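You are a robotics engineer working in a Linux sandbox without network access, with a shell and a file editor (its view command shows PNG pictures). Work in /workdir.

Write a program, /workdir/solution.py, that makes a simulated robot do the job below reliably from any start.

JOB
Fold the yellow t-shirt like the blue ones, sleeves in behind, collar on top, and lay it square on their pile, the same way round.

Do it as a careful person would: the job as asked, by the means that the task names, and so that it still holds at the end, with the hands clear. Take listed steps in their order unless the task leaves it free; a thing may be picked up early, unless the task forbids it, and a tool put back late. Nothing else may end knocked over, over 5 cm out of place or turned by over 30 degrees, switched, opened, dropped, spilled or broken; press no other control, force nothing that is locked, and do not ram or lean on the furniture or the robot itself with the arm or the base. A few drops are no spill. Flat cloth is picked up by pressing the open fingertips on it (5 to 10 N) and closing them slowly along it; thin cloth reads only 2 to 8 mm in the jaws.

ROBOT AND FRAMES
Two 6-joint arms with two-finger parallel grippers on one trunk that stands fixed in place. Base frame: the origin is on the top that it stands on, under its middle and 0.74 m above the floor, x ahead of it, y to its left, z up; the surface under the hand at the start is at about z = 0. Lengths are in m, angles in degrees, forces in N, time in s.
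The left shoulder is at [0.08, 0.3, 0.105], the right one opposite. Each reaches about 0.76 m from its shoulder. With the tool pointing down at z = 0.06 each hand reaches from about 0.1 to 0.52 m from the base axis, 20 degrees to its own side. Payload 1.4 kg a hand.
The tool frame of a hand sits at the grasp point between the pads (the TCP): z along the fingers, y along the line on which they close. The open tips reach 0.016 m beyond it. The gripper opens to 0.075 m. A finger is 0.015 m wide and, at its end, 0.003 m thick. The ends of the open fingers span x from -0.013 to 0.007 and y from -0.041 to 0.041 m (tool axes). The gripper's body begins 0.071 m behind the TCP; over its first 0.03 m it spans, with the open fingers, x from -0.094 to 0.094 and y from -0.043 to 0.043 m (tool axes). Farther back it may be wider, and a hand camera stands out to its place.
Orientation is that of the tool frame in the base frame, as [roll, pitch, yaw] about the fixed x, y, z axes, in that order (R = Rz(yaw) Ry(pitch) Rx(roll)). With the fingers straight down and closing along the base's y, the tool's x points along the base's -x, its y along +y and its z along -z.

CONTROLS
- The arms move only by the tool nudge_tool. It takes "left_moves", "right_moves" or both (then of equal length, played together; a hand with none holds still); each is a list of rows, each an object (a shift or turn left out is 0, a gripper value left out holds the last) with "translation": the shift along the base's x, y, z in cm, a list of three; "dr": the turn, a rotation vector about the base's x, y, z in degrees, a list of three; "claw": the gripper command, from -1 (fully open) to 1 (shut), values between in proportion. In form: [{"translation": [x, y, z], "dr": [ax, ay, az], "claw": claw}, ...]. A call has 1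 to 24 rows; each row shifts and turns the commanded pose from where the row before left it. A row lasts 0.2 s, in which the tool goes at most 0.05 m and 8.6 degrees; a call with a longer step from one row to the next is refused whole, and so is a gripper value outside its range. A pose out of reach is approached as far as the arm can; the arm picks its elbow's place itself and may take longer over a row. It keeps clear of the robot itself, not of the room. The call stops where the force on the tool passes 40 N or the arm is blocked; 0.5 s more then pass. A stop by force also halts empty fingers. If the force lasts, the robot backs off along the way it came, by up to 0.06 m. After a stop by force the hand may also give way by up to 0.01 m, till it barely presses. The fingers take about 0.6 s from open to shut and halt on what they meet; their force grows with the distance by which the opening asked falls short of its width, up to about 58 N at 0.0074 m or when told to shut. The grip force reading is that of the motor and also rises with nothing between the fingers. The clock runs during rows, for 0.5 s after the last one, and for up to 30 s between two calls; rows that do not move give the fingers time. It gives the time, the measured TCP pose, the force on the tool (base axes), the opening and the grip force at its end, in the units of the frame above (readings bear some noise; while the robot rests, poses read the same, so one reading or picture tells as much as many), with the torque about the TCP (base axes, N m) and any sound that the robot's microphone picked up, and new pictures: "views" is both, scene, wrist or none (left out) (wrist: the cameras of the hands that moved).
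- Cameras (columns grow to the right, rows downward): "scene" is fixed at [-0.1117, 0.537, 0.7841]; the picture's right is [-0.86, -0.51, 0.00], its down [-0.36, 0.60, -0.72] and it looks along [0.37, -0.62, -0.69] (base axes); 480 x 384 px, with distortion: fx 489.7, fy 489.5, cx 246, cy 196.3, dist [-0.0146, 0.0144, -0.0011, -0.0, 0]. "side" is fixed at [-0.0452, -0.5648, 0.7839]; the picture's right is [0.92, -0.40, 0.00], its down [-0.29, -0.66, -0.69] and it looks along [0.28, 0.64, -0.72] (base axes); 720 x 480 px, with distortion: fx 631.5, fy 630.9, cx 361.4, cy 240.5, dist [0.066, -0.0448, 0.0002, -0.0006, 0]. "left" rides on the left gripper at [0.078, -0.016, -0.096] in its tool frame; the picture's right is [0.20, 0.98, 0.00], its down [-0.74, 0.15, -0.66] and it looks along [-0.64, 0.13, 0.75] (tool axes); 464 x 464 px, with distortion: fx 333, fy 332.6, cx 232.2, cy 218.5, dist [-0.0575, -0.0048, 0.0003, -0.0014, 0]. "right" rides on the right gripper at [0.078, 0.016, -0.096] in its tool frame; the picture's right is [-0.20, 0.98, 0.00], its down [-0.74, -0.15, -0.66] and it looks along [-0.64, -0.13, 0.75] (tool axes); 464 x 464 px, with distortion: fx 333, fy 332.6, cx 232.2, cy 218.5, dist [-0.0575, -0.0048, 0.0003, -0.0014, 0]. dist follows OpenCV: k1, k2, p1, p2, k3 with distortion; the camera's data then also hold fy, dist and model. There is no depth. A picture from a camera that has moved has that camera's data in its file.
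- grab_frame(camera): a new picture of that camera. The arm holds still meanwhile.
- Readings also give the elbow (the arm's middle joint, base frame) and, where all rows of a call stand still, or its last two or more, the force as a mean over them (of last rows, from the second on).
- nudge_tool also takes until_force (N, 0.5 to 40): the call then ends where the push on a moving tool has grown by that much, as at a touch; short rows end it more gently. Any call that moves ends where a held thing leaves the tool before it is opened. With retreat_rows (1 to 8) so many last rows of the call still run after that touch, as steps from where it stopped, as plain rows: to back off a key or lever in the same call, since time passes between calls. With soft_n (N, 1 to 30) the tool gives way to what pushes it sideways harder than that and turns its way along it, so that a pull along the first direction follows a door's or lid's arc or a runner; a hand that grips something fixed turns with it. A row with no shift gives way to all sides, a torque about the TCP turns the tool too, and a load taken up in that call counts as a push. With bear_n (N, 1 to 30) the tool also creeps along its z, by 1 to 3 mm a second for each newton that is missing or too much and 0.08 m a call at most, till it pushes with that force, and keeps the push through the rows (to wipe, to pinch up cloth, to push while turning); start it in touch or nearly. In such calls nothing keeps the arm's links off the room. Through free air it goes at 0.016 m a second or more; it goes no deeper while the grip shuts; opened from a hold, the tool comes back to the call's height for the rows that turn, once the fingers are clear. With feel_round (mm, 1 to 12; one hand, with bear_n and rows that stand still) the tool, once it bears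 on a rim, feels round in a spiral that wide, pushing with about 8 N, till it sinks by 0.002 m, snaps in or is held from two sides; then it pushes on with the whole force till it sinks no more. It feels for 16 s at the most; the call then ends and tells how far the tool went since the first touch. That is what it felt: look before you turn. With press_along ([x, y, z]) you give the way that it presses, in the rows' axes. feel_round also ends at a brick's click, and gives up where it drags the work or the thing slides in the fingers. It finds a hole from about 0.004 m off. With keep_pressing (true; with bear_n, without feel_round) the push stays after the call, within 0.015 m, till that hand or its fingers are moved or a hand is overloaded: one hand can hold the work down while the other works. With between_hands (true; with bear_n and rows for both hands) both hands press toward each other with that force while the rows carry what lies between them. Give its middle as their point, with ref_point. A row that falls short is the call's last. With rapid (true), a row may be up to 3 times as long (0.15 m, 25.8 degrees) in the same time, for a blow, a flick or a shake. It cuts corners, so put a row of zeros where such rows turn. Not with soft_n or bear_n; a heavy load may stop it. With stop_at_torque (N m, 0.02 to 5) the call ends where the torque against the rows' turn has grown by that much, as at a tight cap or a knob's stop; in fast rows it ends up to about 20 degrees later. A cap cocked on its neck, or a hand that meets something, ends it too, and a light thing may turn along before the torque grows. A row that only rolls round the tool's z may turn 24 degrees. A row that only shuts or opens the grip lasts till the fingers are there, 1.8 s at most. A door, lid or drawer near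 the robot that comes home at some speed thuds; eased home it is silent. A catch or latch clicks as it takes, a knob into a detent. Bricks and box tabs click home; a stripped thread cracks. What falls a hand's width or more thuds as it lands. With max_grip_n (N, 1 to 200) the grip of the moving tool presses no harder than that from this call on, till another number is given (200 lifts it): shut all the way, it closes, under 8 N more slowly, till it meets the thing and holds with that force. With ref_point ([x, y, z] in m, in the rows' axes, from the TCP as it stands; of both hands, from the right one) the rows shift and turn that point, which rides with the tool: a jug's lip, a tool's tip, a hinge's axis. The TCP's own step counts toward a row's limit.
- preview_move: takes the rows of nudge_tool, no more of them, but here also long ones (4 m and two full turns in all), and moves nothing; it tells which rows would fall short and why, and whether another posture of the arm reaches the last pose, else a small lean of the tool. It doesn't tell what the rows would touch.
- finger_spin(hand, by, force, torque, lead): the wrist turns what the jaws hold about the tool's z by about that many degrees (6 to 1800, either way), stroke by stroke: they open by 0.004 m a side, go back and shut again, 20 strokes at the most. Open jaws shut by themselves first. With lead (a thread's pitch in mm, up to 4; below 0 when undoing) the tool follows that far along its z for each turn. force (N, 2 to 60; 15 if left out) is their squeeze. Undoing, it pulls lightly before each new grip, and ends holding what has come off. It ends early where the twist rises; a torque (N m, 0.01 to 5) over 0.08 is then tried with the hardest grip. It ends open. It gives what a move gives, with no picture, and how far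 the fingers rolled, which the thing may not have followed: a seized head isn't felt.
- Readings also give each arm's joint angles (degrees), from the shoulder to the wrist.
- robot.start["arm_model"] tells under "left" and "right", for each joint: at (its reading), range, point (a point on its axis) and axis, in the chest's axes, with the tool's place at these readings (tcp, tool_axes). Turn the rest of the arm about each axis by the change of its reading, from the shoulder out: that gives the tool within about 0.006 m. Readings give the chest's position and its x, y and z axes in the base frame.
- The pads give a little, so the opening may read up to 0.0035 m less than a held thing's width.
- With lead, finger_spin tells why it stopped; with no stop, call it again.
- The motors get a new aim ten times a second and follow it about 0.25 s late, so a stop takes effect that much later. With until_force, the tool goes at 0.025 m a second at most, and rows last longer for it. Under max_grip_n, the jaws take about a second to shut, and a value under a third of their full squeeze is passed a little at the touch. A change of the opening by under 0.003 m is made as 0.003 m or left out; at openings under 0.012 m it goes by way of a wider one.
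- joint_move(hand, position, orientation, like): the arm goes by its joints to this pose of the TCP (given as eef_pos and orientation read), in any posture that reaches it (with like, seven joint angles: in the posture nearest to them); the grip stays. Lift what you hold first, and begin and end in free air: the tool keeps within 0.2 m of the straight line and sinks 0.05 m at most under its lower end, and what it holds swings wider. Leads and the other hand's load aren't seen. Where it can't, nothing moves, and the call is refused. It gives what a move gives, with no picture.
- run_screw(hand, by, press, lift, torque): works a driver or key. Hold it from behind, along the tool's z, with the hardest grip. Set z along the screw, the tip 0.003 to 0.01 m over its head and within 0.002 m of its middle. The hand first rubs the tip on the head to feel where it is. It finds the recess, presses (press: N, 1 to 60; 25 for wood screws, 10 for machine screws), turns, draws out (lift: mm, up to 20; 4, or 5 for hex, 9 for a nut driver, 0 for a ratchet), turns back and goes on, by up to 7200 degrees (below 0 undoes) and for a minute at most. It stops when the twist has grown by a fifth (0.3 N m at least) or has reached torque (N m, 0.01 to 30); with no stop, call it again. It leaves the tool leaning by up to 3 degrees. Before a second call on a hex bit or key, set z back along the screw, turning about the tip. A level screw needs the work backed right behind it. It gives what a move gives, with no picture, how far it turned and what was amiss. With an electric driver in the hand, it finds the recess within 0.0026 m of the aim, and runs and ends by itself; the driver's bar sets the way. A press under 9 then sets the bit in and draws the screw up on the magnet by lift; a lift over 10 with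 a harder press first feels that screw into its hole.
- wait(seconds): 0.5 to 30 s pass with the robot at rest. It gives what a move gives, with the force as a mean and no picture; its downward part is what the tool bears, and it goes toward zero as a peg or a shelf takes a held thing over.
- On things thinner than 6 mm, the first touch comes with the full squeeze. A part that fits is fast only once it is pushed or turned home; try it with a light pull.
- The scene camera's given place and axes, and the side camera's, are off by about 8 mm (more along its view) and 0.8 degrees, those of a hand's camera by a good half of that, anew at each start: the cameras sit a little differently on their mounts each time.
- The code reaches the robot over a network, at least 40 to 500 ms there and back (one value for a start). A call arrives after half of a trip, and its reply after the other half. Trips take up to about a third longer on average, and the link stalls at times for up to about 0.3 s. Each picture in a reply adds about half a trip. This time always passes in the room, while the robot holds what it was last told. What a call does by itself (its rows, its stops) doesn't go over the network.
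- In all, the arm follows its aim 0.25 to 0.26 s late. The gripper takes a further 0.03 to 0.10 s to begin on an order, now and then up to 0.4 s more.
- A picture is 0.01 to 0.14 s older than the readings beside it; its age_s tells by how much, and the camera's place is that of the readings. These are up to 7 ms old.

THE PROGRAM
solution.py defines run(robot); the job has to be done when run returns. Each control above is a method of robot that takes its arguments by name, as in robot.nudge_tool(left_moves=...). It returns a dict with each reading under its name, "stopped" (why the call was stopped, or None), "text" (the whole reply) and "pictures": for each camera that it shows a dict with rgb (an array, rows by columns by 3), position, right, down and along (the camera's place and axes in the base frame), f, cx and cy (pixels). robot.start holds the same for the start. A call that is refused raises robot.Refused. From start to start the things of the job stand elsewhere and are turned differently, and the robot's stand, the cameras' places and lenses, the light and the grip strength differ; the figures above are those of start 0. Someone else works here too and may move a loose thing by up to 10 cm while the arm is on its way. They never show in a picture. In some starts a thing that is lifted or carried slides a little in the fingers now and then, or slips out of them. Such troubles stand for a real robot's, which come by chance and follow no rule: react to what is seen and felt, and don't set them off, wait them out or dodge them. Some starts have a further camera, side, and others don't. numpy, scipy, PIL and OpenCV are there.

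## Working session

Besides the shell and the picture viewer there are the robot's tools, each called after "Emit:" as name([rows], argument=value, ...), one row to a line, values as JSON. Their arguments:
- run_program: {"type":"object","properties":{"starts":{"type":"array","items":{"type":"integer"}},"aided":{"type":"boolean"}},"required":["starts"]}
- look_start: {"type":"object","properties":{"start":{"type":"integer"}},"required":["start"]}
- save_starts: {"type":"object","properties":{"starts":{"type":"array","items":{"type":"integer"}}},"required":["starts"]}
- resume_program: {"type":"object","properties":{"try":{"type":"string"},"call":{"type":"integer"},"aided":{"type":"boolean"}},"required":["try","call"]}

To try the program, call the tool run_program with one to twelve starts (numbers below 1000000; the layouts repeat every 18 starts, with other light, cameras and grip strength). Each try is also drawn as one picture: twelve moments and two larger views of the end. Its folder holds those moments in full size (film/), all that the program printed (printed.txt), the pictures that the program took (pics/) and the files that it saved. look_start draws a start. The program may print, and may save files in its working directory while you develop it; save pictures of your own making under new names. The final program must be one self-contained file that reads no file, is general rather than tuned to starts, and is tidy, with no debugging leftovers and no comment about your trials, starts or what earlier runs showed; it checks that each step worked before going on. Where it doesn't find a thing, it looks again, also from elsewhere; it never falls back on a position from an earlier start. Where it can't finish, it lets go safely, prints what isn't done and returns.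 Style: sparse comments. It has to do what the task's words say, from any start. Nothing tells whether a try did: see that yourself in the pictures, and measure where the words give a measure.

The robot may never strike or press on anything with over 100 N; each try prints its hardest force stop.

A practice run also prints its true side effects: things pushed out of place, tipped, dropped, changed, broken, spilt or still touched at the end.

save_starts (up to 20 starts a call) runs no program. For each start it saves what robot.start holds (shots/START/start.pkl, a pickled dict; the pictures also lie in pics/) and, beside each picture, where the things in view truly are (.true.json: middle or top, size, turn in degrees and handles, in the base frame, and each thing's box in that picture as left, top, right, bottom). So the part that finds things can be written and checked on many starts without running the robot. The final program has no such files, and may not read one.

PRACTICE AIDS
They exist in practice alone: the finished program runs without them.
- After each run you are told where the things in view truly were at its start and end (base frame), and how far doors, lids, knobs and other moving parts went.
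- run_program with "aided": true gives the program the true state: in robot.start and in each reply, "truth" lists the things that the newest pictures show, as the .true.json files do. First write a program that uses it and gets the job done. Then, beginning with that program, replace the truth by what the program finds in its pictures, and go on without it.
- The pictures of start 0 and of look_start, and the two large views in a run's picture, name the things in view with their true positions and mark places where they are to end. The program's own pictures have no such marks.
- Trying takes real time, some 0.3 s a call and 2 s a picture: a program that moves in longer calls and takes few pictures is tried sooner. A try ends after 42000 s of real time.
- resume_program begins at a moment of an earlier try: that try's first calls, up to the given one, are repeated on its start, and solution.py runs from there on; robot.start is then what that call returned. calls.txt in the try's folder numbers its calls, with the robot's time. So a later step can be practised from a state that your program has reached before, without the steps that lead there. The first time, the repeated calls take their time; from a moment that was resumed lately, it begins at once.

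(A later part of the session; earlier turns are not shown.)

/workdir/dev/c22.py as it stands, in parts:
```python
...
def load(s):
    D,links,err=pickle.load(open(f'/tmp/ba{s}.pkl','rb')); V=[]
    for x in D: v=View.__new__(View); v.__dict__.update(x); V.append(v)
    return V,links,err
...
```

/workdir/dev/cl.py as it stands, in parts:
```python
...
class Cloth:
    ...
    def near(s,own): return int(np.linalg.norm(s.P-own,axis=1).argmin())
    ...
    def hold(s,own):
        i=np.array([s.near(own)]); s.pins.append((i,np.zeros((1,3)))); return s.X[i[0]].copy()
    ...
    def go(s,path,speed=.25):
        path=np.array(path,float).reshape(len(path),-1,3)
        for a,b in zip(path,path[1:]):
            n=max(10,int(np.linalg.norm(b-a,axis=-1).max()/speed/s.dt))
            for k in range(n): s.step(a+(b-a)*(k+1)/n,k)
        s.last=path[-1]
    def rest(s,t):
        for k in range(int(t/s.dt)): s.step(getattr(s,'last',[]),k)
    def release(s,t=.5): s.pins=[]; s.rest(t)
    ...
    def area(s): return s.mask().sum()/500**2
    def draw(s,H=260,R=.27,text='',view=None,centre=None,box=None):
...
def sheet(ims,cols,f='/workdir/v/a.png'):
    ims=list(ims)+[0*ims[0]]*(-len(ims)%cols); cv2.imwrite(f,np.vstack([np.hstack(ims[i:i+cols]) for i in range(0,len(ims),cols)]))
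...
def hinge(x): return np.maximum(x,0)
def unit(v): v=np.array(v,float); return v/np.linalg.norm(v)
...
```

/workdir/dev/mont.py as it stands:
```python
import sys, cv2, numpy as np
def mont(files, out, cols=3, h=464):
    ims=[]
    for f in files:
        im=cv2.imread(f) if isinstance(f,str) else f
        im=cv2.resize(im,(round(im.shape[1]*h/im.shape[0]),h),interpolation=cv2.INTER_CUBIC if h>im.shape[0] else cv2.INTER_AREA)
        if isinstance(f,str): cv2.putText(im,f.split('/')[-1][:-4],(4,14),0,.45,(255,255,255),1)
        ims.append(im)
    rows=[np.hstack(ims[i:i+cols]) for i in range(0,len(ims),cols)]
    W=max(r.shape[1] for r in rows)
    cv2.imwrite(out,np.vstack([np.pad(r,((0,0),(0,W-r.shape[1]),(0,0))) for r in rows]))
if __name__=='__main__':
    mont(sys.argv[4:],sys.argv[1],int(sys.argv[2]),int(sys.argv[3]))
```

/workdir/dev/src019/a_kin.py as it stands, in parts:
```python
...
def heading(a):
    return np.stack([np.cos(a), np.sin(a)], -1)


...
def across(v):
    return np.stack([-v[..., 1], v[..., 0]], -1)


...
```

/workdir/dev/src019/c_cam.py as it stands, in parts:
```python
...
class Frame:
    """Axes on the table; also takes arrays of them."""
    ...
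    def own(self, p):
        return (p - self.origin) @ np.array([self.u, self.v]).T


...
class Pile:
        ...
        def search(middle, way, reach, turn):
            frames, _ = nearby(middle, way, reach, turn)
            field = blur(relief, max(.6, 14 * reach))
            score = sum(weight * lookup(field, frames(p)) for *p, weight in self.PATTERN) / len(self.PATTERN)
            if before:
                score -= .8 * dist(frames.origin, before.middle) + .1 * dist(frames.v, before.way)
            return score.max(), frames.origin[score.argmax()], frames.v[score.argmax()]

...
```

View /workdir/v/b.png

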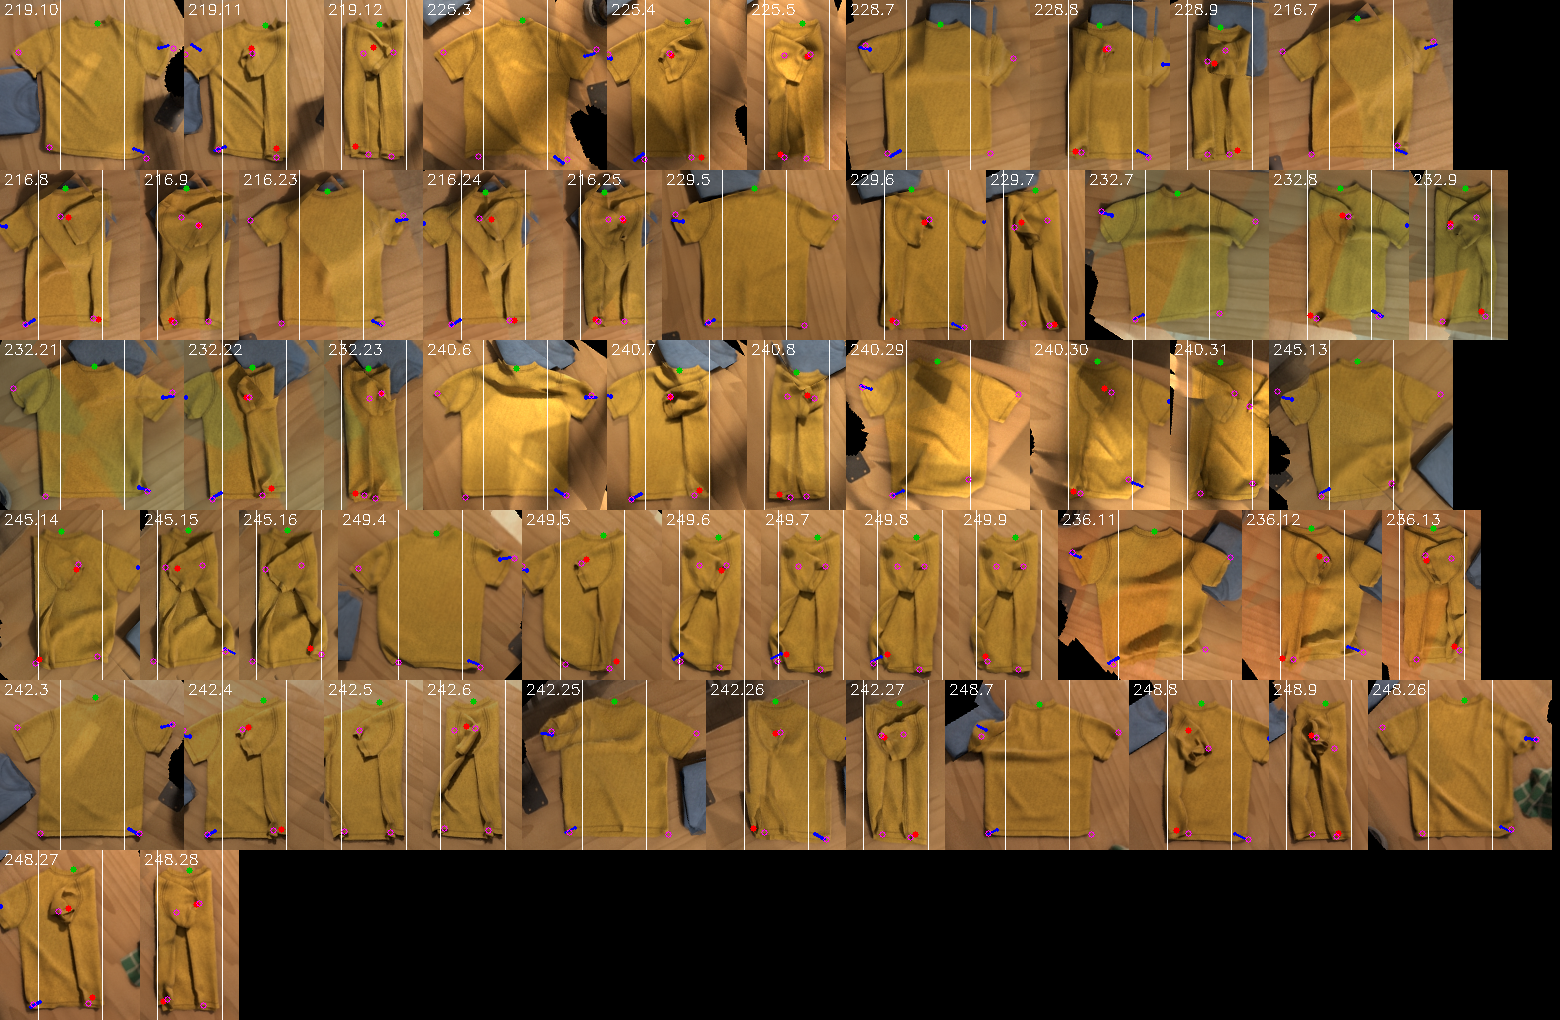

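View /workdir/v/a.png

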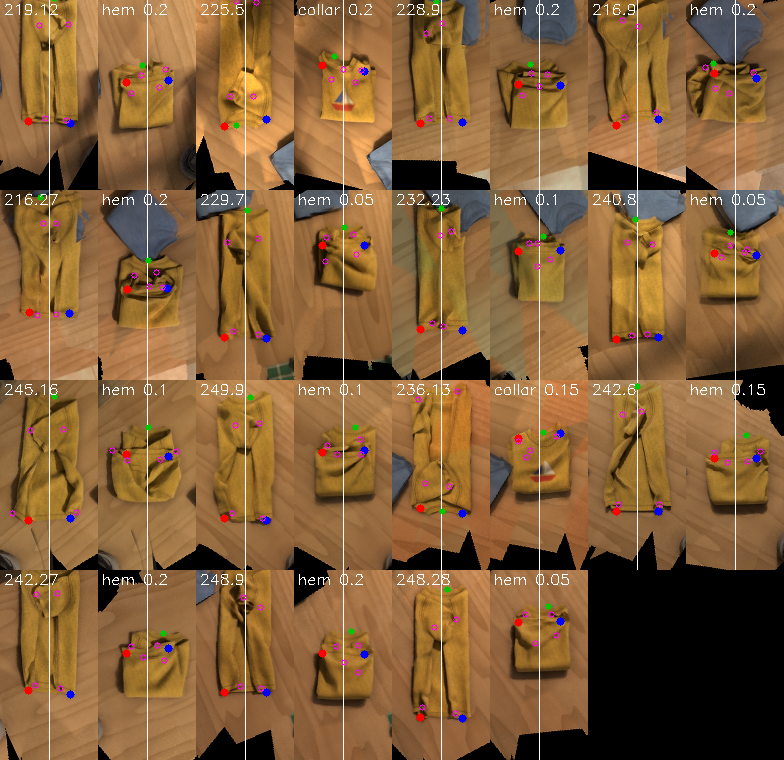

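```bash
cd /workdir; export OMP_NUM_THREADS=1 OPENBLAS_NUM_THREADS=1; for s in 219 225 228 216 229 232 240 245 249 236 242 248; do awk -v s=$s '/^NOTE/{n=$2} /^CARRY/{printf "%s:%d ", s, n+1}' runs/019_start$s/log.txt; done; echo; python3 - <<'E'
import pickle
d=pickle.load(open('/workdir/runs/019_start225/step7.pkl','rb'))
print(d['truth']); print([x for x in d['all'] if 'blue' in x['name']])
E
```

```text
219:14 225:7 228:11 228:12 228:13 216:29 229:9 232:25 232:26 240:10 245:18 249:11 236:15 242:8 242:29 248:11 248:12 248:13 248:30 
{'name': 'yellow t-shirt', 'centre': [0.421, -0.168, 0.054], 'corners': [[0.487, -0.07, 0.065], [0.321, -0.1, 0.05], [0.363, -0.288, 0.065], [0.531, -0.216, 0.055]], 'top_z': 0.077, 'own_corners': [[0.356, -0.232, 0.042], [0.345, -0.135, 0.049], [0.365, -0.186, 0.047], [0.351, -0.161, 0.053]], 'lies_open': 0.29, 'neck': [0.332, -0.209, 0.042]}
[{'name': 'folded blue t-shirt', 'centre': [0.417, -0.171, 0.03], 'size': [0.18, 0.199, 0.02], 'yaw': 111.0, 'tilt': 0, 'foot_top_z': [0.02, 0.041]}, {'name': 'folded blue t-shirt', 'centre': [0.416, -0.174, 0.01], 'size': [0.18, 0.199, 0.02], 'yaw': 108.0, 'tilt': 0, 'foot_top_z': [-0.002, 0.022]}]
```

```bash
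cd /workdir; export OMP_NUM_THREADS=1 OPENBLAS_NUM_THREADS=1; C=6 python3 dev/c46.py 019 250 219:14 225:7 228:13 216:29 229:9 232:26 240:10 245:18 249:11 236:15 242:8 242:29 248:13 248:30 2>&1 | tail
```

```text
(no output)
```

View /workdir/v/a.png

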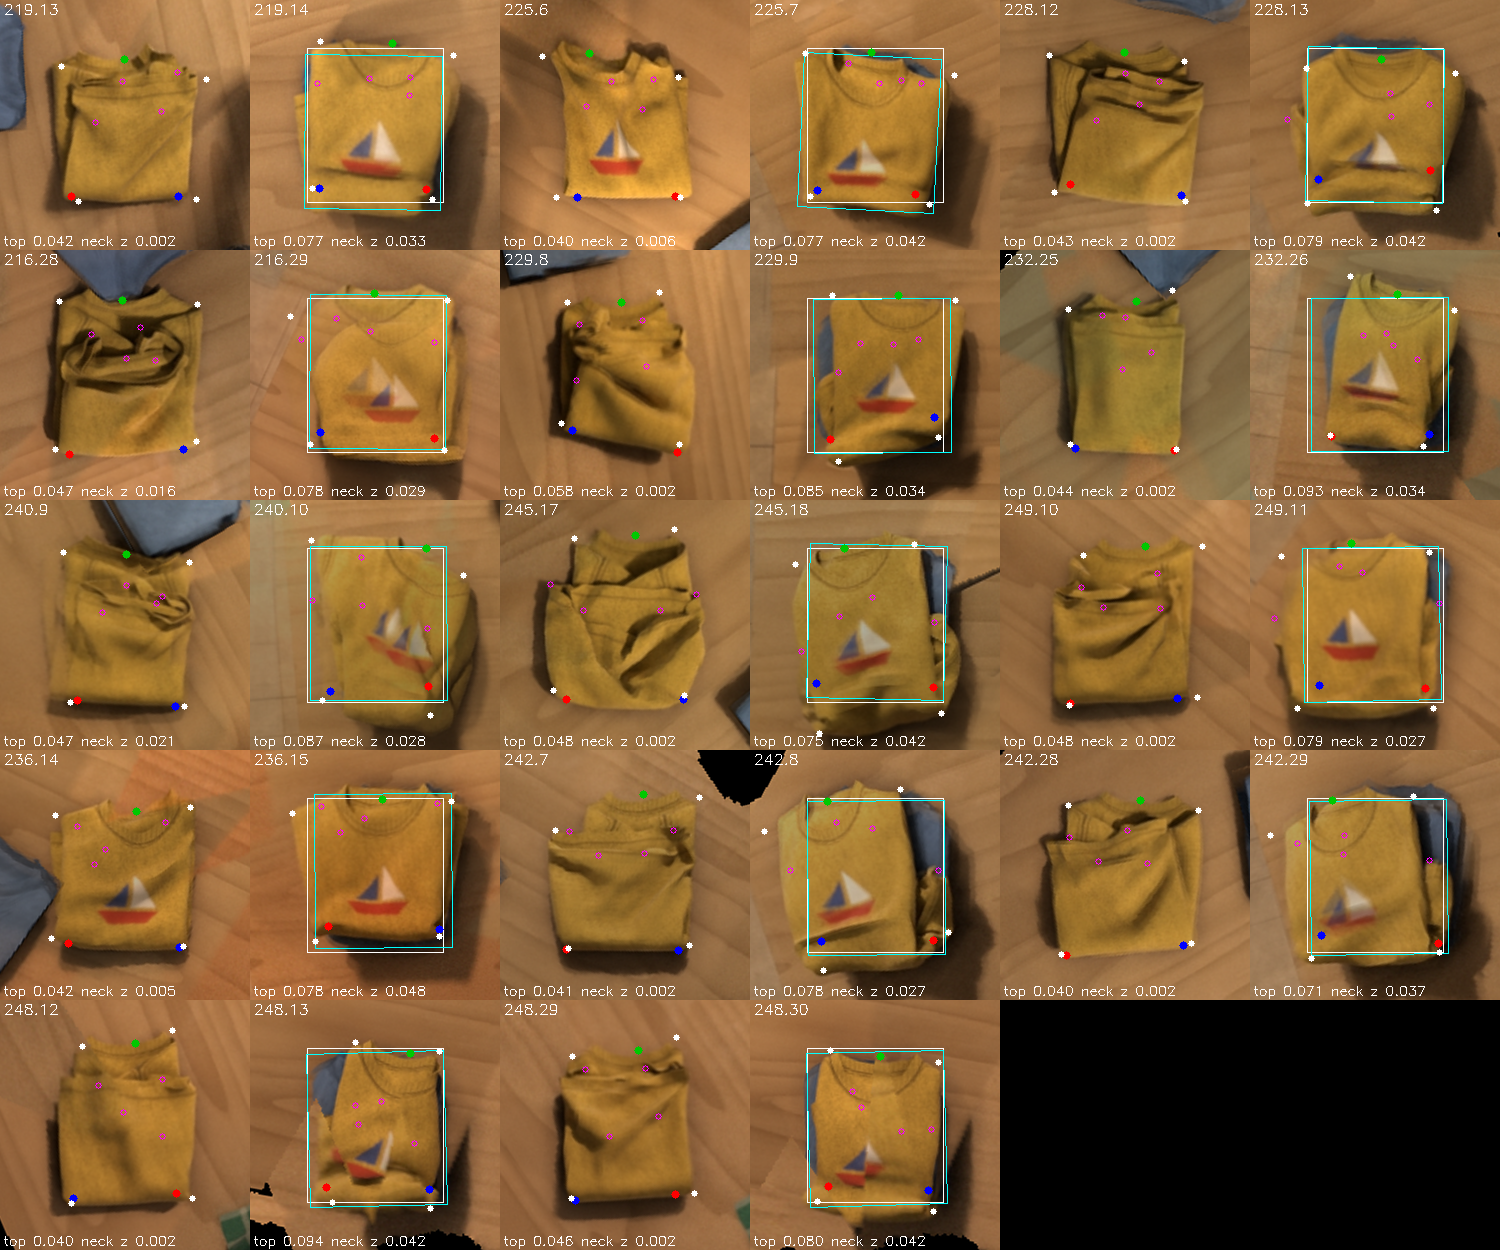

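```bash
cd /workdir; cat dev/cl.py; ls dev | tr '\n' ' '; which gcc cc g++ clang; python3 -c "import numba" 
```

```text
import os
os.environ.setdefault('OMP_NUM_THREADS','1'); os.environ.setdefault('OPENBLAS_NUM_THREADS','1')
import numpy as np, cv2, scipy.sparse as sp, pickle, sys, time
from scipy.spatial import Delaunay, cKDTree
HALF=np.array([(.143,0),(.143,.215),(.185,.205),(.228,.285),(.125,.348),(.048,.383),(0,.372)])
OUT=np.vstack([HALF,HALF[-2::-1]*(-1,1)])
def mesh(h):
    B=np.vstack([np.linspace(a,b,max(1,round(np.linalg.norm(b-a)/h)),endpoint=False) for a,b in zip(OUT,np.roll(OUT,-1,0))])
    poly=(OUT*1000).astype(np.float32); sd=lambda P:np.array([cv2.pointPolygonTest(poly,(1000*x,1000*y),True) for x,y in P])/1000
    G=np.array([((i+.5*(j%2))*h,j*h*.866) for i in range(-30,31) for j in range(60)]); G=G[sd(G)>.55*h]
    P=np.vstack([B,G])
    for it in range(6):
        T=Delaunay(P).simplices; T=T[sd(P[T].mean(1))>.08*h]
        A=sp.coo_matrix((np.ones(3*len(T)),(T.ravel(),np.roll(T,1,1).ravel())),(len(P),)*2); A=((A+A.T)>0)*1.
        if it<5: P[len(B):]=((A@P)/np.array(A.sum(1)))[len(B):]
    return P,T
class Cloth:
    def __init__(s,h=.013,c=.017,mu=.6,mus=.4,thick=.009,selfc=True,dt=.001,air=4.):
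        s.P,s.T=mesh(h); s.n=n=len(s.P); s.dt,s.mu,s.mus,s.thick,s.selfc,s.air=dt,mu,mus,thick,selfc,air
        ed={}
        for t in s.T:
            for k in range(3): ed.setdefault(tuple(sorted((t[k],t[(k+1)%3]))),[]).append(t[(k+2)%3])
        cols=[]
        for e in ed:
            for used,l in cols:
                if e[0] not in used and e[1] not in used: break
            else: used,l=set(),[]; cols.append((used,l))
            used|=set(e); l.append(e)
        s.cols=[(np.array(l)[:,0].copy(),np.array(l)[:,1].copy(),np.linalg.norm(s.P[np.array(l)[:,0]]-s.P[np.array(l)[:,1]],axis=1)) for _,l in cols]
        s.sweep=s.cols+s.cols[-2::-1]
        cr=lambda a,b:abs(a[0]*b[1]-a[1]*b[0]); cot=lambda a,b:a@b/cr(a,b); R,C,V=[],[],[]; m=0
        for (a,b),o in ed.items():
            if len(o)<2: continue
            x0,x1,x2,x3=s.P[[a,b,*o]]; e0,e1,e2,e3,e4=x1-x0,x2-x0,x3-x0,x2-x1,x3-x1
            c1,c2,c3,c4=cot(e0,e1),cot(e0,e2),cot(-e0,e3),cot(-e0,e4); ar=(cr(e0,e1)+cr(e0,e2))/2
            K=np.array([c3+c4,c1+c2,-c1-c3,-c2-c4])*np.sqrt(1/ar); R+=[m]*4; C+=[a,b,*o]; V+=list(K); m+=1
        K=sp.csr_matrix((V,(R,C)),(m,n)); s.Q=(K.T@K*(9.81*c**3/(.866*h*h))).tocsr()
        s.ground=lambda X:0.; s.flat()
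    def flat(s):
        s.X=np.c_[s.P,np.zeros(s.n)]; s.V=0*s.X; s.pins=[]; return s
    def near(s,own): return int(np.linalg.norm(s.P-own,axis=1).argmin())
    def pinch(s,p,r=.009):
        """all layers near a place"""
        i=np.nonzero(np.linalg.norm(s.X[:,:2]-p[:2],axis=1)<r)[0]
        if not len(i): i=np.array([np.linalg.norm(s.X[:,:2]-p[:2],axis=1).argmin()])
        s.pins.append((i,s.X[i]-np.r_[p[:2],s.X[i,2].mean()])); return np.r_[p[:2],s.X[i,2].mean()]
    def hold(s,own):
        i=np.array([s.near(own)]); s.pins.append((i,np.zeros((1,3)))); return s.X[i[0]].copy()
    def step(s,goal,k):
        X0=s.X; dt=s.dt
        s.V*=1-s.air*dt; s.V-=dt*(s.Q@(X0+.002*s.V)); s.V[:,2]-=9.81*dt; X=X0+dt*s.V
        for (i,o),g in zip(s.pins,goal): X[i]=g+o
        for a,b,l in s.sweep:
            xa,xb=X.take(a,0),X.take(b,0); d=xa-xb; d*=(.5-.5*l/np.sqrt(np.einsum('ij,ij->i',d,d)+1e-12))[:,None]; X[a]=xa-d; X[b]=xb+d
        if s.selfc:
            if k%10==0:
                pr=cKDTree(X).query_pairs(s.thick+.003,output_type='ndarray'); pr=pr[np.linalg.norm(s.P[pr[:,0]]-s.P[pr[:,1]],axis=1)>.018]; s.pa,s.pb=pr[:,0].copy(),pr[:,1].copy()
            d=X.take(s.pa,0)-X.take(s.pb,0); L=np.sqrt(np.einsum('ij,ij->i',d,d)+1e-12); m=L<s.thick
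            if m.any():
                a,b,d,L=s.pa[m],s.pb[m],d[m],L[m]; pen=np.minimum(s.thick-L,.0005); nn=d/L[:,None]
                u=d-(X0.take(a,0)-X0.take(b,0)); u-=nn*np.einsum('ij,ij->i',u,nn)[:,None]
                f=.25*(nn*pen[:,None]-u*np.minimum(1,s.mus*pen/np.sqrt(np.einsum('ij,ij->i',u,u)+1e-18))[:,None])
                for j in range(3): X[:,j]+=np.bincount(a,f[:,j],s.n)-np.bincount(b,f[:,j],s.n)
        pen=s.ground(X)-X[:,2]; i=np.nonzero(pen>0)[0]
        if len(i):
            pen=np.minimum(pen[i],.0003); u=(X-X0)[i,:2]; X[i,2]+=pen
            X[i,:2]-=u*np.minimum(1,s.mu*pen/np.sqrt((u*u).sum(1)+1e-18))[:,None]
        for (i,o),g in zip(s.pins,goal): X[i]=g+o
        s.V=(X-X0)/dt; s.X=X
    def go(s,path,speed=.25):
        path=np.array(path,float).reshape(len(path),-1,3)
        for a,b in zip(path,path[1:]):
            n=max(10,int(np.linalg.norm(b-a,axis=-1).max()/speed/s.dt))
            for k in range(n): s.step(a+(b-a)*(k+1)/n,k)
        s.last=path[-1]
    def rest(s,t):
        for k in range(int(t/s.dt)): s.step(getattr(s,'last',[]),k)
    def release(s,t=.5): s.pins=[]; s.rest(t)
    def mask(s,R=500):
        m=np.zeros((600,600),np.uint8); U=((s.X[:,:2]-s.X[:,:2].mean(0))*R+300)*16
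        for t in s.T: cv2.fillConvexPoly(m,U[t].astype(np.int32),1,shift=4)
        return m
    def area(s): return s.mask().sum()/500**2
    def draw(s,H=260,R=.27,text='',view=None,centre=None,box=None):
        X=s.X if view is None else s.X@np.array(view).T; c=X[:,:2].mean(0) if centre is None else centre; S=2*H
        im=np.full((S,S,3),(70,95,130),np.uint8); pix=lambda p:((((p-c)*(1,-1))/R+1)*H*16).astype(np.int32)
        if box is not None: cv2.fillConvexPoly(im,pix(np.array(box)),(160,110,70),shift=4)
        U=pix(X[:,:2]); N=np.cross(X[s.T[:,1]]-X[s.T[:,0]],X[s.T[:,2]]-X[s.T[:,0]]); N/=np.linalg.norm(N,axis=1)[:,None]+1e-12; own=s.P[s.T].mean(1)
        for i in np.argsort(X[s.T,2].mean(1)):
            sh=.45+.55*abs(N[i]@(.45,.4,.8)); col=np.array((60,200,235) if N[i,2]>0 else (90,225,190))
            if np.hypot(own[i,0],own[i,1]-.385)<.05: col=col*(.5,.55,1)
            cv2.fillConvexPoly(im,U[s.T[i]],(col*sh).tolist(),shift=4)
        im=cv2.resize(im,(H,H),interpolation=cv2.INTER_AREA); cv2.putText(im,text,(3,12),0,.42,(255,255,255),1); return im
def sheet(ims,cols,f='/workdir/v/a.png'):
    ims=list(ims)+[0*ims[0]]*(-len(ims)%cols); cv2.imwrite(f,np.vstack([np.hstack(ims[i:i+cols]) for i in range(0,len(ims),cols)]))
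def rot(p,a): c,s=np.cos(a),np.sin(a); return np.stack([c*p[...,0]-s*p[...,1],s*p[...,0]+c*p[...,1]],-1)
def lay(c,A,B,face=1,slack=0.,drag=.05,seed=0,length=None,low=.035,shots=None,crumple=True):
    """hang from own points A,B; lay by moving towards -y; cloth trails to +y"""
    rng=np.random.default_rng(seed); c.flat(); A,B=c.P[c.near(A)],c.P[c.near(B)]; span=np.linalg.norm(A-B)
    Y=rot(c.P-(A+B)/2,-np.arctan2(*(B-A)[::-1])); sg=np.sign(Y[:,1].mean()); L=length or abs(Y[:,1]).max(); top=L+.03
    z=sum(rng.normal()*.008*np.sin(Y@rng.normal(0,18,2)+rng.uniform(0,6)) for _ in range(4))
    c.X=np.c_[Y[:,0]*face,L+drag+z+.1*hinge(-Y[:,1]*sg)*rng.choice([-3,3]),top-Y[:,1]*sg]
    a,b=c.hold(A),c.hold(B); P=lambda y,z,w=span-slack:[(-w/2*face,y,z),(w/2*face,y,z)]
    c.go([(a,b),P(L+drag,top,span*(.7 if crumple else 1)),P(L+drag,top)]); c.rest(.6)
    if shots is not None: shots.append(c.draw(view=[(1,0,0),(0,0,1),(0,-1,0)],text='hang'))
    c.go([P(L+drag,top),P(.045,low),P(0,.01)]); c.release(.4)
def hinge(x): return np.maximum(x,0)
def unit(v): v=np.array(v,float); return v/np.linalg.norm(v)
def mirror(p,on,n): return p-2*((p-on)@n)*n
def fold(c,P,on,n,height,arc=.9,stretch=0.,rng=None,err=0.,over=0.):
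    P=np.array([c.pinch(np.array(p)) for p in P]); path=[P]; e=rng.normal(0,err,P[:,:2].shape) if err else 0
    for t in np.linspace(0,1,7)[1:]:
        d=(P[:,:2]-on)@n; q=P[:,:2]-t*(2*d+over)[:,None]*n+e*t
        if len(P)>1: u=unit(q[0]-q[1]); q=q+stretch/2*np.array([u,-u])*(t<1)
        path.append(np.c_[q,height+arc*d*np.sin(np.pi*t)])
    c.go(path,.15); c.release(.3)
def strip(c,F=(.09,.095),rng=None,err=0.,stretch=0.):
    c.flat(); c.X[:,0]*=-1
    for s,h in ((1,.012),(-1,.02)):
        fold(c,[(s*.125,.018),(s*.204,.278)],np.array([s*F[0],0]),unit((s*.365,F[0]-F[1])),h,rng=rng,err=err,stretch=stretch)
def pile(c,middle):
    c.ground=lambda X:.04*np.clip((.004-np.maximum(abs(X[:,0]-middle[0])-.09,abs(X[:,1]-middle[1])-.1))/.004,0,1)
    return np.array(middle)+np.array([(-1,-1),(1,-1),(1,1),(-1,1)])*(.09,.1)
def extent(c,middle): return 'x%d %d y%d %d'%(*(1000*(np.r_[c.X[:,0].min(),c.X[:,0].max()]-middle[0])),*(1000*(np.r_[c.X[:,1].min(),c.X[:,1].max()]-middle[1])))
arms.py c1.py c10.py c11.py c12.py c13.py c14.py c15.py c16.py c17.py c18.py c19.py c2.py c20.py c21.py c22.py c23.py c24.py c25.py c26.py c27.py c28.py c29.py c3.py c30.py c31.py c32.py c33.py c34.py c35.py c36.py c37.py c38.py c39.py c4.py c40.py c41.py c42.py c43.py c44.py c45.py c46.py c47.py c48.py c49.py c5.py c50.py c51.py c52.py c53.py c54.py c55.py c56.py c57.py c58.py c59.py c6.py c60.py c61.py c62.py c7.py c8.py c9.py cl.py devlog.py e1.py e2.py e3.py e4.py f_job_old.py fake.py fake2.py fake3.py fit.py fk.sh kin.py ld.py lib.py mont.py ops.sh pin.py refused019.pkl rp.py s1.py s2.py s3.py s4.py s5.py s6.py s7.py s8.py sheet.py src011 src016 src019 t.py use.py vs.py x1.py x2.py x3.py x4.py x5.py x6.py which: no gcc in (/usr/local/sbin:/usr/local/bin:/usr/sbin:/usr/bin:/sbin:/bin)
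which: no cc in (/usr/local/sbin:/usr/local/bin:/usr/sbin:/usr/bin:/sbin:/bin)
which: no g++ in (/usr/local/sbin:/usr/local/bin:/usr/sbin:/usr/bin:/sbin:/bin)
which: no clang in (/usr/local/sbin:/usr/local/bin:/usr/sbin:/usr/bin:/sbin:/bin)
Traceback (most recent call last):
  File "<string>", line 1, in <module>
    import numba
ModuleNotFoundError: No module named 'numba'
```

```bash
cd /workdir; cat > dev/c63.py <<'E'
"""side lays with different hinge schedules in the cloth model"""
exec(open('/workdir/dev/cl.py').read())
from multiprocessing import Pool
A0,B0=np.array([.125,.018]),np.array([.204,.278])
def run(a):
    name,sched,drag,lead,seed,cc=a
    c=Cloth(c=cc); rng=np.random.default_rng(seed); A,B=c.P[c.near(A0)],c.P[c.near(B0)]; G=np.array([A,B])
    def pose(d,th,ex=0.):
        n=np.array([np.cos(th),-np.sin(th)]); h=d+(G-A)@n
        return np.c_[G-(h+ex+lead*h*(1-h/.43).clip(0,1))[:,None]*n,np.maximum(h,.01)],n
    th=lambda d:np.radians(np.interp(d,*sched))
    t0=th(.45); n=np.array([np.cos(t0),-np.sin(t0)]); top=((A-c.P)@n).max()+.03; P0,_=pose(top,t0,drag)
    along=np.array([-n[1],n[0]]); dep=(c.P-A)@n; Y=np.c_[c.P@along,dep]
    z=sum(rng.normal()*.008*np.sin(Y@rng.normal(0,18,2)+rng.uniform(0,6)) for _ in range(4))
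    out=hinge((c.P-A)@unit((.958,-.286)))
    c.X=np.c_[c.P-(top+dep+drag+z+.1*out*rng.choice([-3,3]))[:,None]*n,top+dep]
    a,b=c.hold(A0),c.hold(B0); m=P0.mean(0)
    c.go([(a,b),m+.7*(P0-m),P0]); c.rest(.6)
    ds=np.linspace(top,.035,12); c.go([pose(d,th(d),drag*d/top)[0] for d in ds]+[np.c_[G,[.01,.01]]],.2); c.release(.4)
    E=c.X[:,:2]-c.P; e=np.linalg.norm(c.X-np.c_[c.P,0*c.P[:,0]],axis=1)
    errs=[e[c.near(p)] for p in ((-.143,0),(-.228,.285),(-.125,.348),(-.048,.383),(.048,.383),(.125,.348))]
    return name,errs,c.area(),c.draw(170,.27,name,centre=np.array([0,.19]))
if __name__=='__main__':
    V=eval(sys.argv[1]); N=int(sys.argv[2])
    jobs=[(k,*v,s,(.017,.022)[s%2]) for k,v in V.items() for s in range(N)]
    R=Pool(2).map(run,jobs)
    for k in V: r=[x for x in R if x[0]==k]; print('%-10s'%k,(1000*np.mean([x[1] for x in r],0)).round(),'area %.4f'%np.mean([x[2] for x in r]))
    sheet([x[3] for x in R],N)
E
time python3 dev/c63.py "{'17':(([0,1],[16.9,16.9]),0,0),'8':(([0,.1,1],[16.9,8,8]),0,0),'0':(([0,.1,1],[16.9,0,0]),0,0),'25':(([0,.1,1],[16.9,25,25]),0,0),'piv':(([0,.1,.2,.25],[16.9,25,25,0]),0,0),'17drag':(([0,1],[16.9,16.9]),.12,0),'17lead':(([0,1],[16.9,16.9]),0,.6)}" 8
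```

```text
17         [4. 4. 4. 4. 4. 4.] area 0.1203
8          [4. 7. 7. 7. 7. 7.] area 0.1203
0          [ 7. 11. 10. 10.  9.  8.] area 0.1203
25         [32.  9.  8.  7.  5.  4.] area 0.1198
piv        [4. 4. 4. 4. 4. 4.] area 0.1203
17drag     [4. 4. 3. 3. 3. 3.] area 0.1204
17lead     [4. 4. 3. 3. 3. 3.] area 0.1201
real	1m17.230s
user	2m31.288s
sys	0m0.097s
```

```bash
cd /workdir; sed -i 's/(.017,.022)\[s%2\]/(.009,.012)[s%2]/' dev/c63.py; time python3 dev/c63.py "{'17':(([0,1],[16.9,16.9]),0,0),'8':(([0,.1,1],[16.9,8,8]),0,0),'0':(([0,.1,1],[16.9,0,0]),0,0),'25':(([0,.1,1],[16.9,25,25]),0,0),'piv':(([0,.1,.2,.25],[16.9,25,25,0]),0,0),'17drag':(([0,1],[16.9,16.9]),.12,0),'17lead':(([0,1],[16.9,16.9]),0,.6)}" 8
```

```text
17         [62.  4.  4.  3.  3.  3.] area 0.1134
8          [ 5.  9.  9. 26. 26. 12.] area 0.1158
0          [11. 11. 33. 80. 94. 57.] area 0.1064
25         [97. 10.  8.  7.  5.  4.] area 0.1104
piv        [ 8.  5. 20. 56. 58. 25.] area 0.1105
17drag     [61.  4.  4.  4.  4.  4.] area 0.1125
17lead     [50.  3.  3.  3.  3.  3.] area 0.1141
real	1m20.345s
user	2m36.914s
sys	0m0.088s
```

View /workdir/v/a.png

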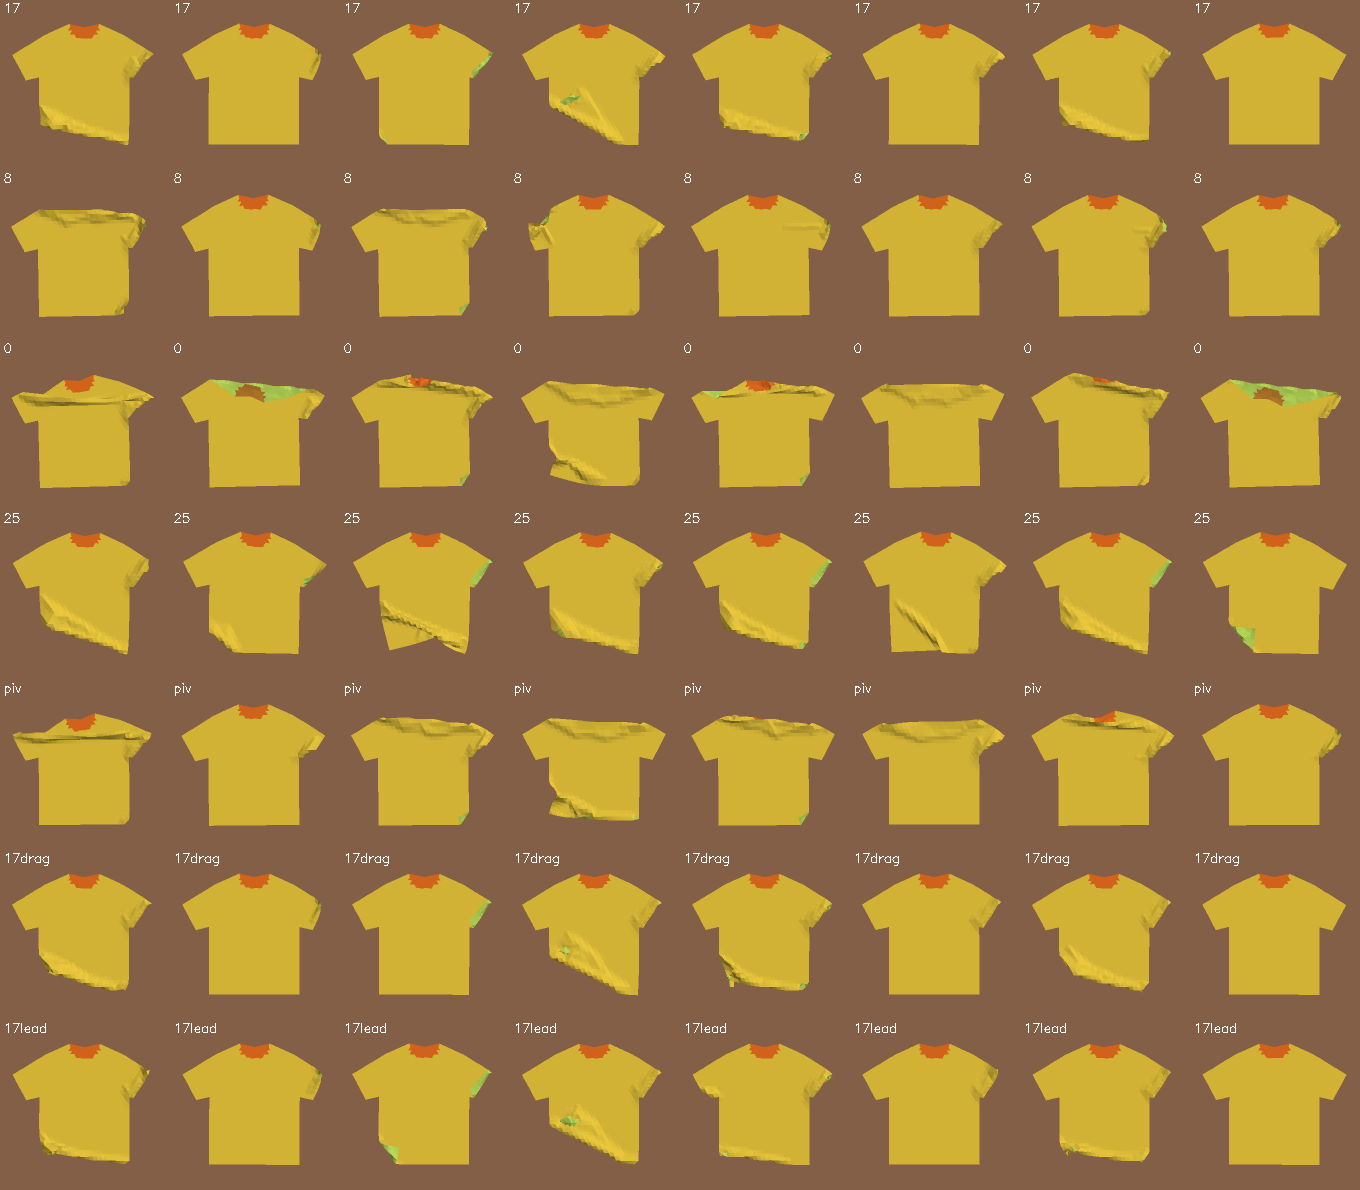

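```bash
cd /workdir; sed -i 's/(.009,.012)\[s%2\]/(.008,.009,.01)[s%3]/' dev/c63.py; time python3 dev/c63.py "{'11':(([0,.1,1],[16.9,11,11]),0,0),'13':(([0,.1,1],[16.9,13,13]),0,0),'15':(([0,.1,1],[16.9,15,15]),0,0),'17>6':(([0,.1,.2,.3,.36],[16.9,12,6,6,17]),0,0),'9>20':(([0,.1,.2,.26],[16.9,20,20,9]),0,0),'13lead':(([0,.1,1],[16.9,13,13]),0,.8),'13drag':(([0,.1,1],[16.9,13,13]),.08,.4),'11lead':(([0,.1,1],[16.9,11,11]),0,.8)}" 9
```

```text
11         [44.  6.  7. 17. 31. 23.] area 0.1097
13         [59.  4.  5.  5.  5.  5.] area 0.1123
15         [68.  4.  4.  4.  4.  4.] area 0.1113
17>6       [ 4.  5.  9. 25. 41. 25.] area 0.1139
9>20       [17.  5.  4. 20. 30. 16.] area 0.1141
13lead     [32.  4.  4.  4.  4.  4.] area 0.1141
13drag     [48.  4.  4.  4.  4.  4.] area 0.1119
11lead     [29.  5.  6.  6. 13. 10.] area 0.1141
real	1m44.002s
user	3m23.107s
sys	0m0.100s
```

```bash
cd /workdir; cat > dev/c64.py <<'E'
"""side lays: planned tilt against the true defects"""
exec(open('/workdir/dev/use.py').read())
import re
run=sys.argv[1]; rows=[]
for s in sys.argv[2:]:
    L=open(f'/workdir/runs/{run}_start{s}/log.txt').read().split('NOTE ')[1:]
    for n in range(len(L)-1):
        ls=[l for l in L[n].split('\n') if l.startswith(('SIDE LAY','PAIR','TIPS'))]
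        if not ls or not ls[-1].startswith('SIDE') or 'MISSED' in L[n] or 'LOST' in L[n]: continue
        e=pickle.load(open(f'/workdir/runs/{run}_start{s}/step{n+1}.pkl','rb')); t=e['truth']
        if not t or len(e['anchors'])<2: continue
        (h,H),(c,C)=e['anchors']; sg=np.sign(h[0]); tilt=np.degrees(np.arctan2(abs(c[0])-abs(h[0]),c[1]-h[1]))
        m=re.search(r'site \[\s*(\S+)\s+(\S+?)\s*\] (\S+)',ls[-1]); o=np.array([float(m[1]),float(m[2])]); v=heading(np.radians(float(m[3]))); u=-across(v); u=u*np.sign((H-o)@u)
        F=Frame(o-.19*v,u,v); P=F.own(np.array(t['own_corners']+[t['neck']])[:,:2]); hem=P[:2][np.argsort(P[:2,0])]; cuff=P[2:4][np.argsort(P[2:4,0])]
        flip=re.search(r'face (\S+) then (\S+)',ls[-1])
        rows.append((tilt,'%s.%d'%(s,n+1),'tilt %4.1f'%tilt,(1000*h*(sg,1)).round(),(1000*c*(sg,1)).round(),'face',flip[1],flip[2],'far hem',(1000*hem[0]).round(),'near hem',(1000*hem[1]).round(),'near cuff',(1000*cuff[1]).round(),'neck',(1000*P[4]).round(),t['lies_open']))
for r in sorted(rows,key=lambda r:r[0]): print(*r[1:])
E
python3 dev/c64.py 019 219 225 228 216 229 232 240 245 249 236 242 248 | tr -d '[]' | sed 's/\. / /g; s/  */ /g'
```

```text
219.10 tilt 11.0 121 28 172 292 face -1 -1 far hem -108 15 near hem 154 -9 near cuff 223 291 neck 17 353 0.92
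240.4 tilt 11.0 117 22 166 273 face -1 -1 far hem -146 -2 near hem 134 8 near cuff 177 295 neck -24 344 0.92
228.6 tilt 13.5 119 11 184 283 face 1 -1 far hem -138 29 near hem 134 -8 near cuff 190 291 neck -14 332 0.81
236.7 tilt 14.0 125 19 189 279 face 0 0 far hem -141 30 near hem 138 10 near cuff 204 300 neck 12 335 0.83
240.6 tilt 14.2 125 22 182 247 face -1 -1 far hem -145 -6 near hem 129 -3 near cuff 201 265 neck -1 340 0.93
216.3 tilt 14.5 125 21 190 274 face 0 0 far hem 78 255 near hem 115 -19 near cuff 96 357 neck -40 296 0.62
219.9 tilt 14.7 119 13 190 282 face -1 -1 far hem -94 13 near hem 165 -8 near cuff 248 248 neck 53 354 0.91
232.19 tilt 14.9 125 17 196 284 face 0 0 far hem -103 17 near hem 119 4 near cuff 203 313 neck -26 339 0.88
216.6 tilt 15.0 126 19 197 283 face 0 0 far hem -37 7 near hem 165 9 near cuff 208 302 neck -14 342 0.86
242.24 tilt 15.1 121 17 190 273 face 1 1 far hem -132 20 near hem 135 9 near cuff 216 286 neck -1 315 0.87
219.8 tilt 15.1 117 17 188 280 face -1 -1 far hem -109 3 near hem 145 -15 near cuff 229 275 neck 10 309 0.87
232.7 tilt 15.5 115 11 189 277 face -1 -1 far hem -91 -2 near hem 136 2 near cuff 203 302 neck -5 334 0.88
236.8 tilt 15.6 121 15 190 263 face -1 -1 far hem -143 36 near hem 145 9 near cuff 190 300 neck 15 305 0.82
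242.25 tilt 15.7 121 22 191 271 face 1 -1 far hem -139 8 near hem 129 -4 near cuff 196 266 neck 32 359 0.93
249.4 tilt 15.8 124 17 199 282 face 0 0 far hem -85 12 near hem 136 -7 near cuff 232 286 neck 23 359 0.92
242.3 tilt 15.9 124 18 199 281 face 0 0 far hem -113 -26 near hem 155 -12 near cuff 227 287 neck 16 349 0.95
240.5 tilt 16.4 125 17 200 274 face -1 -1 far hem -138 18 near hem 142 9 near cuff 218 301 neck -4 349 0.92
216.23 tilt 16.5 121 13 199 277 face 1 -1 far hem -134 8 near hem 138 -7 near cuff 211 282 neck 9 358 0.9
219.6 tilt 16.6 124 17 201 273 face 0 0 far hem -97 18 near hem 146 -12 near cuff 237 276 neck 11 299 0.84
248.4 tilt 16.7 126 18 204 279 face 0 0 far hem -98 -24 near hem 162 2 near cuff 219 293 neck 7 327 0.9
236.10 tilt 16.8 121 23 201 288 face 1 -1 far hem -60 29 near hem 134 8 near cuff 231 288 neck 25 374 0.89
228.5 tilt 16.8 124 23 201 277 face 0 0 far hem -126 60 near hem 132 4 near cuff 236 279 neck 59 363 0.89
229.4 tilt 16.9 123 18 203 279 face 1 -1 far hem -84 -8 near hem 107 -4 near cuff 215 283 neck 11 333 0.83
248.25 tilt 17.0 120 18 198 275 face -1 -1 far hem -133 37 near hem 118 1 near cuff 188 293 neck -15 357 0.87
248.5 tilt 17.0 120 22 200 285 face 1 -1 far hem -141 48 near hem 126 4 near cuff 203 292 neck 42 378 0.9
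232.21 tilt 17.1 132 49 202 275 face -1 -1 far hem -131 27 near hem 145 36 near cuff 217 304 neck 7 375 0.91
228.7 tilt 17.1 123 22 198 264 face -1 -1 far hem -142 5 near hem 139 2 near cuff 204 292 neck 2 353 0.92
219.7 tilt 17.2 117 9 199 275 face -1 -1 far hem -96 19 near hem 149 -8 near cuff 238 282 neck 20 303 0.86
240.29 tilt 17.4 116 12 201 282 face -1 -1 far hem -62 39 near hem 144 -5 near cuff 224 286 neck 22 356 0.9
216.7 tilt 17.7 115 13 202 286 face 1 -1 far hem -118 -10 near hem 112 17 near cuff 205 300 neck -3 358 0.89
216.16 tilt 17.7 120 33 201 288 face -1 -1 far hem -82 87 near hem 76 37 near cuff 201 298 neck -9 370 0.77
225.3 tilt 18.0 121 20 205 276 face 0 0 far hem -94 21 near hem 145 11 near cuff 226 310 neck 25 387 0.93
232.6 tilt 18.1 118 19 203 278 face 0 0 far hem -112 24 near hem 115 -1 near cuff 210 298 neck 2 352 0.88
216.18 tilt 18.1 117 24 202 284 face -1 -1 far hem -90 93 near hem 86 39 near cuff 204 299 neck -2 384 0.79
216.19 tilt 18.2 118 23 203 283 face -1 -1 far hem -91 88 near hem 89 36 near cuff 205 296 neck 2 387 0.8
248.22 tilt 18.2 118 21 202 275 face 0 0 far hem -2 -4 near hem 149 7 near cuff 218 278 neck 20 341 0.78
216.17 tilt 18.3 114 22 201 287 face -1 -1 far hem -82 95 near hem 83 45 near cuff 200 305 neck -6 384 0.77
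248.23 tilt 18.3 111 16 200 285 face 1 -1 far hem -146 35 near hem 109 -19 near cuff 193 186 neck 59 357 0.85
245.10 tilt 18.8 115 22 203 281 face 0 0 far hem -30 91 near hem 121 28 near cuff 227 273 neck 25 370 0.8
216.22 tilt 18.8 113 24 199 275 face 0 0 far hem -106 72 near hem 123 2 near cuff 243 270 neck 25 344 0.82
216.15 tilt 18.8 114 27 202 286 face 1 -1 far hem -39 74 near hem 83 36 near cuff 209 306 neck -10 354 0.72
240.28 tilt 18.8 112 20 202 285 face 0 0 far hem -22 47 near hem 137 -31 near cuff 228 264 neck 13 342 0.86
240.27 tilt 18.9 116 24 204 280 face 0 0 far hem -26 116 near hem 117 -5 near cuff 218 280 neck 1 352 0.7
248.24 tilt 18.9 119 22 205 273 face -1 -1 far hem -95 20 near hem 140 2 near cuff 224 294 neck 38 323 0.85
248.6 tilt 19.1 119 25 205 274 face -1 -1 far hem -102 42 near hem 130 11 near cuff 227 290 neck 26 387 0.91
236.9 tilt 19.3 117 24 204 274 face 0 0 far hem -55 37 near hem 87 -2 near cuff 211 286 neck -4 345 0.76
229.5 tilt 19.5 113 20 202 270 face -1 -1 far hem -147 1 near hem 113 -2 near cuff 212 289 neck 1 366 0.95
216.14 tilt 19.8 111 27 201 274 face 0 0 far hem -31 70 near hem 80 38 near cuff 199 276 neck -1 358 0.7
245.3 tilt 20.6 122 24 208 253 face 0 0 far hem 146 29 near hem 182 296 near cuff 100 371 neck -65 306 0.67
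248.26 tilt 20.9 117 65 200 281 face -1 -1 far hem -109 60 near hem 133 47 near cuff 223 286 neck 37 409 0.93
245.11 tilt 21.0 105 32 201 282 face -1 -1 far hem -62 58 near hem 113 5 near cuff 231 273 neck 33 380 0.83
248.7 tilt 21.6 87 32 177 260 face -1 -1 far hem -173 55 near hem 104 19 near cuff 158 276 neck 16 384 0.9
232.20 tilt 22.8 84 19 195 282 face -1 -1 far hem -136 46 near hem 93 -9 near cuff 215 286 neck -2 351 0.9
245.12 tilt 23.2 96 23 204 274 face -1 -1 far hem -83 36 near hem 111 -3 near cuff 234 281 neck 23 365 0.88
245.13 tilt 23.2 95 31 203 283 face -1 -1 far hem -76 42 near hem 113 8 near cuff 231 291 neck 14 374 0.9
236.11 tilt 26.0 77 22 199 272 face -1 -1 far hem -172 63 near hem 71 -1 near cuff 212 287 neck -2 368 0.88
```

```bash
cd /workdir; export OMP_NUM_THREADS=1 OPENBLAS_NUM_THREADS=1; cat dev/c59.py; C=9 python3 dev/c59.py 019 170 219:18_32 240:12_27 242:12_24 248:14_22 232:9_19 2>&1 | tail -3
```

```text
"""states with the grasps that followed"""
exec(open('/workdir/dev/use.py').read())
run=sys.argv[1]; H=int(sys.argv[2]); ims=[]; R=float(os.environ.get('R',.26))
for a in sys.argv[3:]:
    s,_,pick=a.partition(':'); n=len(glob.glob(f'/workdir/runs/{run}_start{s}/step*.pkl'))
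    for k in (eval('range(n)[%s]'%pick.replace('_',':')) if '_' in pick else map(int,pick.split(','))):
        rig,V,d=undump(f'/workdir/runs/{run}_start{s}/step{k}.pkl'); t=d['truth']; im=show(fused(V,rig.ground(GRID)+.008)); mark(im,t)
        if k+1<n:
            for h,g in (pickle.load(open(f'/workdir/runs/{run}_start{s}/step{k+1}.pkl','rb'))['grasps'] or {}).items(): cv2.arrowedLine(im,tuple(px(g[0]-.03*g[1]).tolist()),tuple(px(g[0]).tolist()),(255,255,255) if h=='left' else (255,255,0),2,tipLength=.4)
        im=cv2.resize(crop(im,d['centre'],R),(H,H),interpolation=cv2.INTER_AREA if H<R*1000 else cv2.INTER_CUBIC); cv2.putText(im,'%s.%d'%(s,k),(3,12),0,.42,(255,255,255),1); ims.append(im)
mont(ims,'/workdir/v/a.png',int(os.environ.get('C',8)),H)
```

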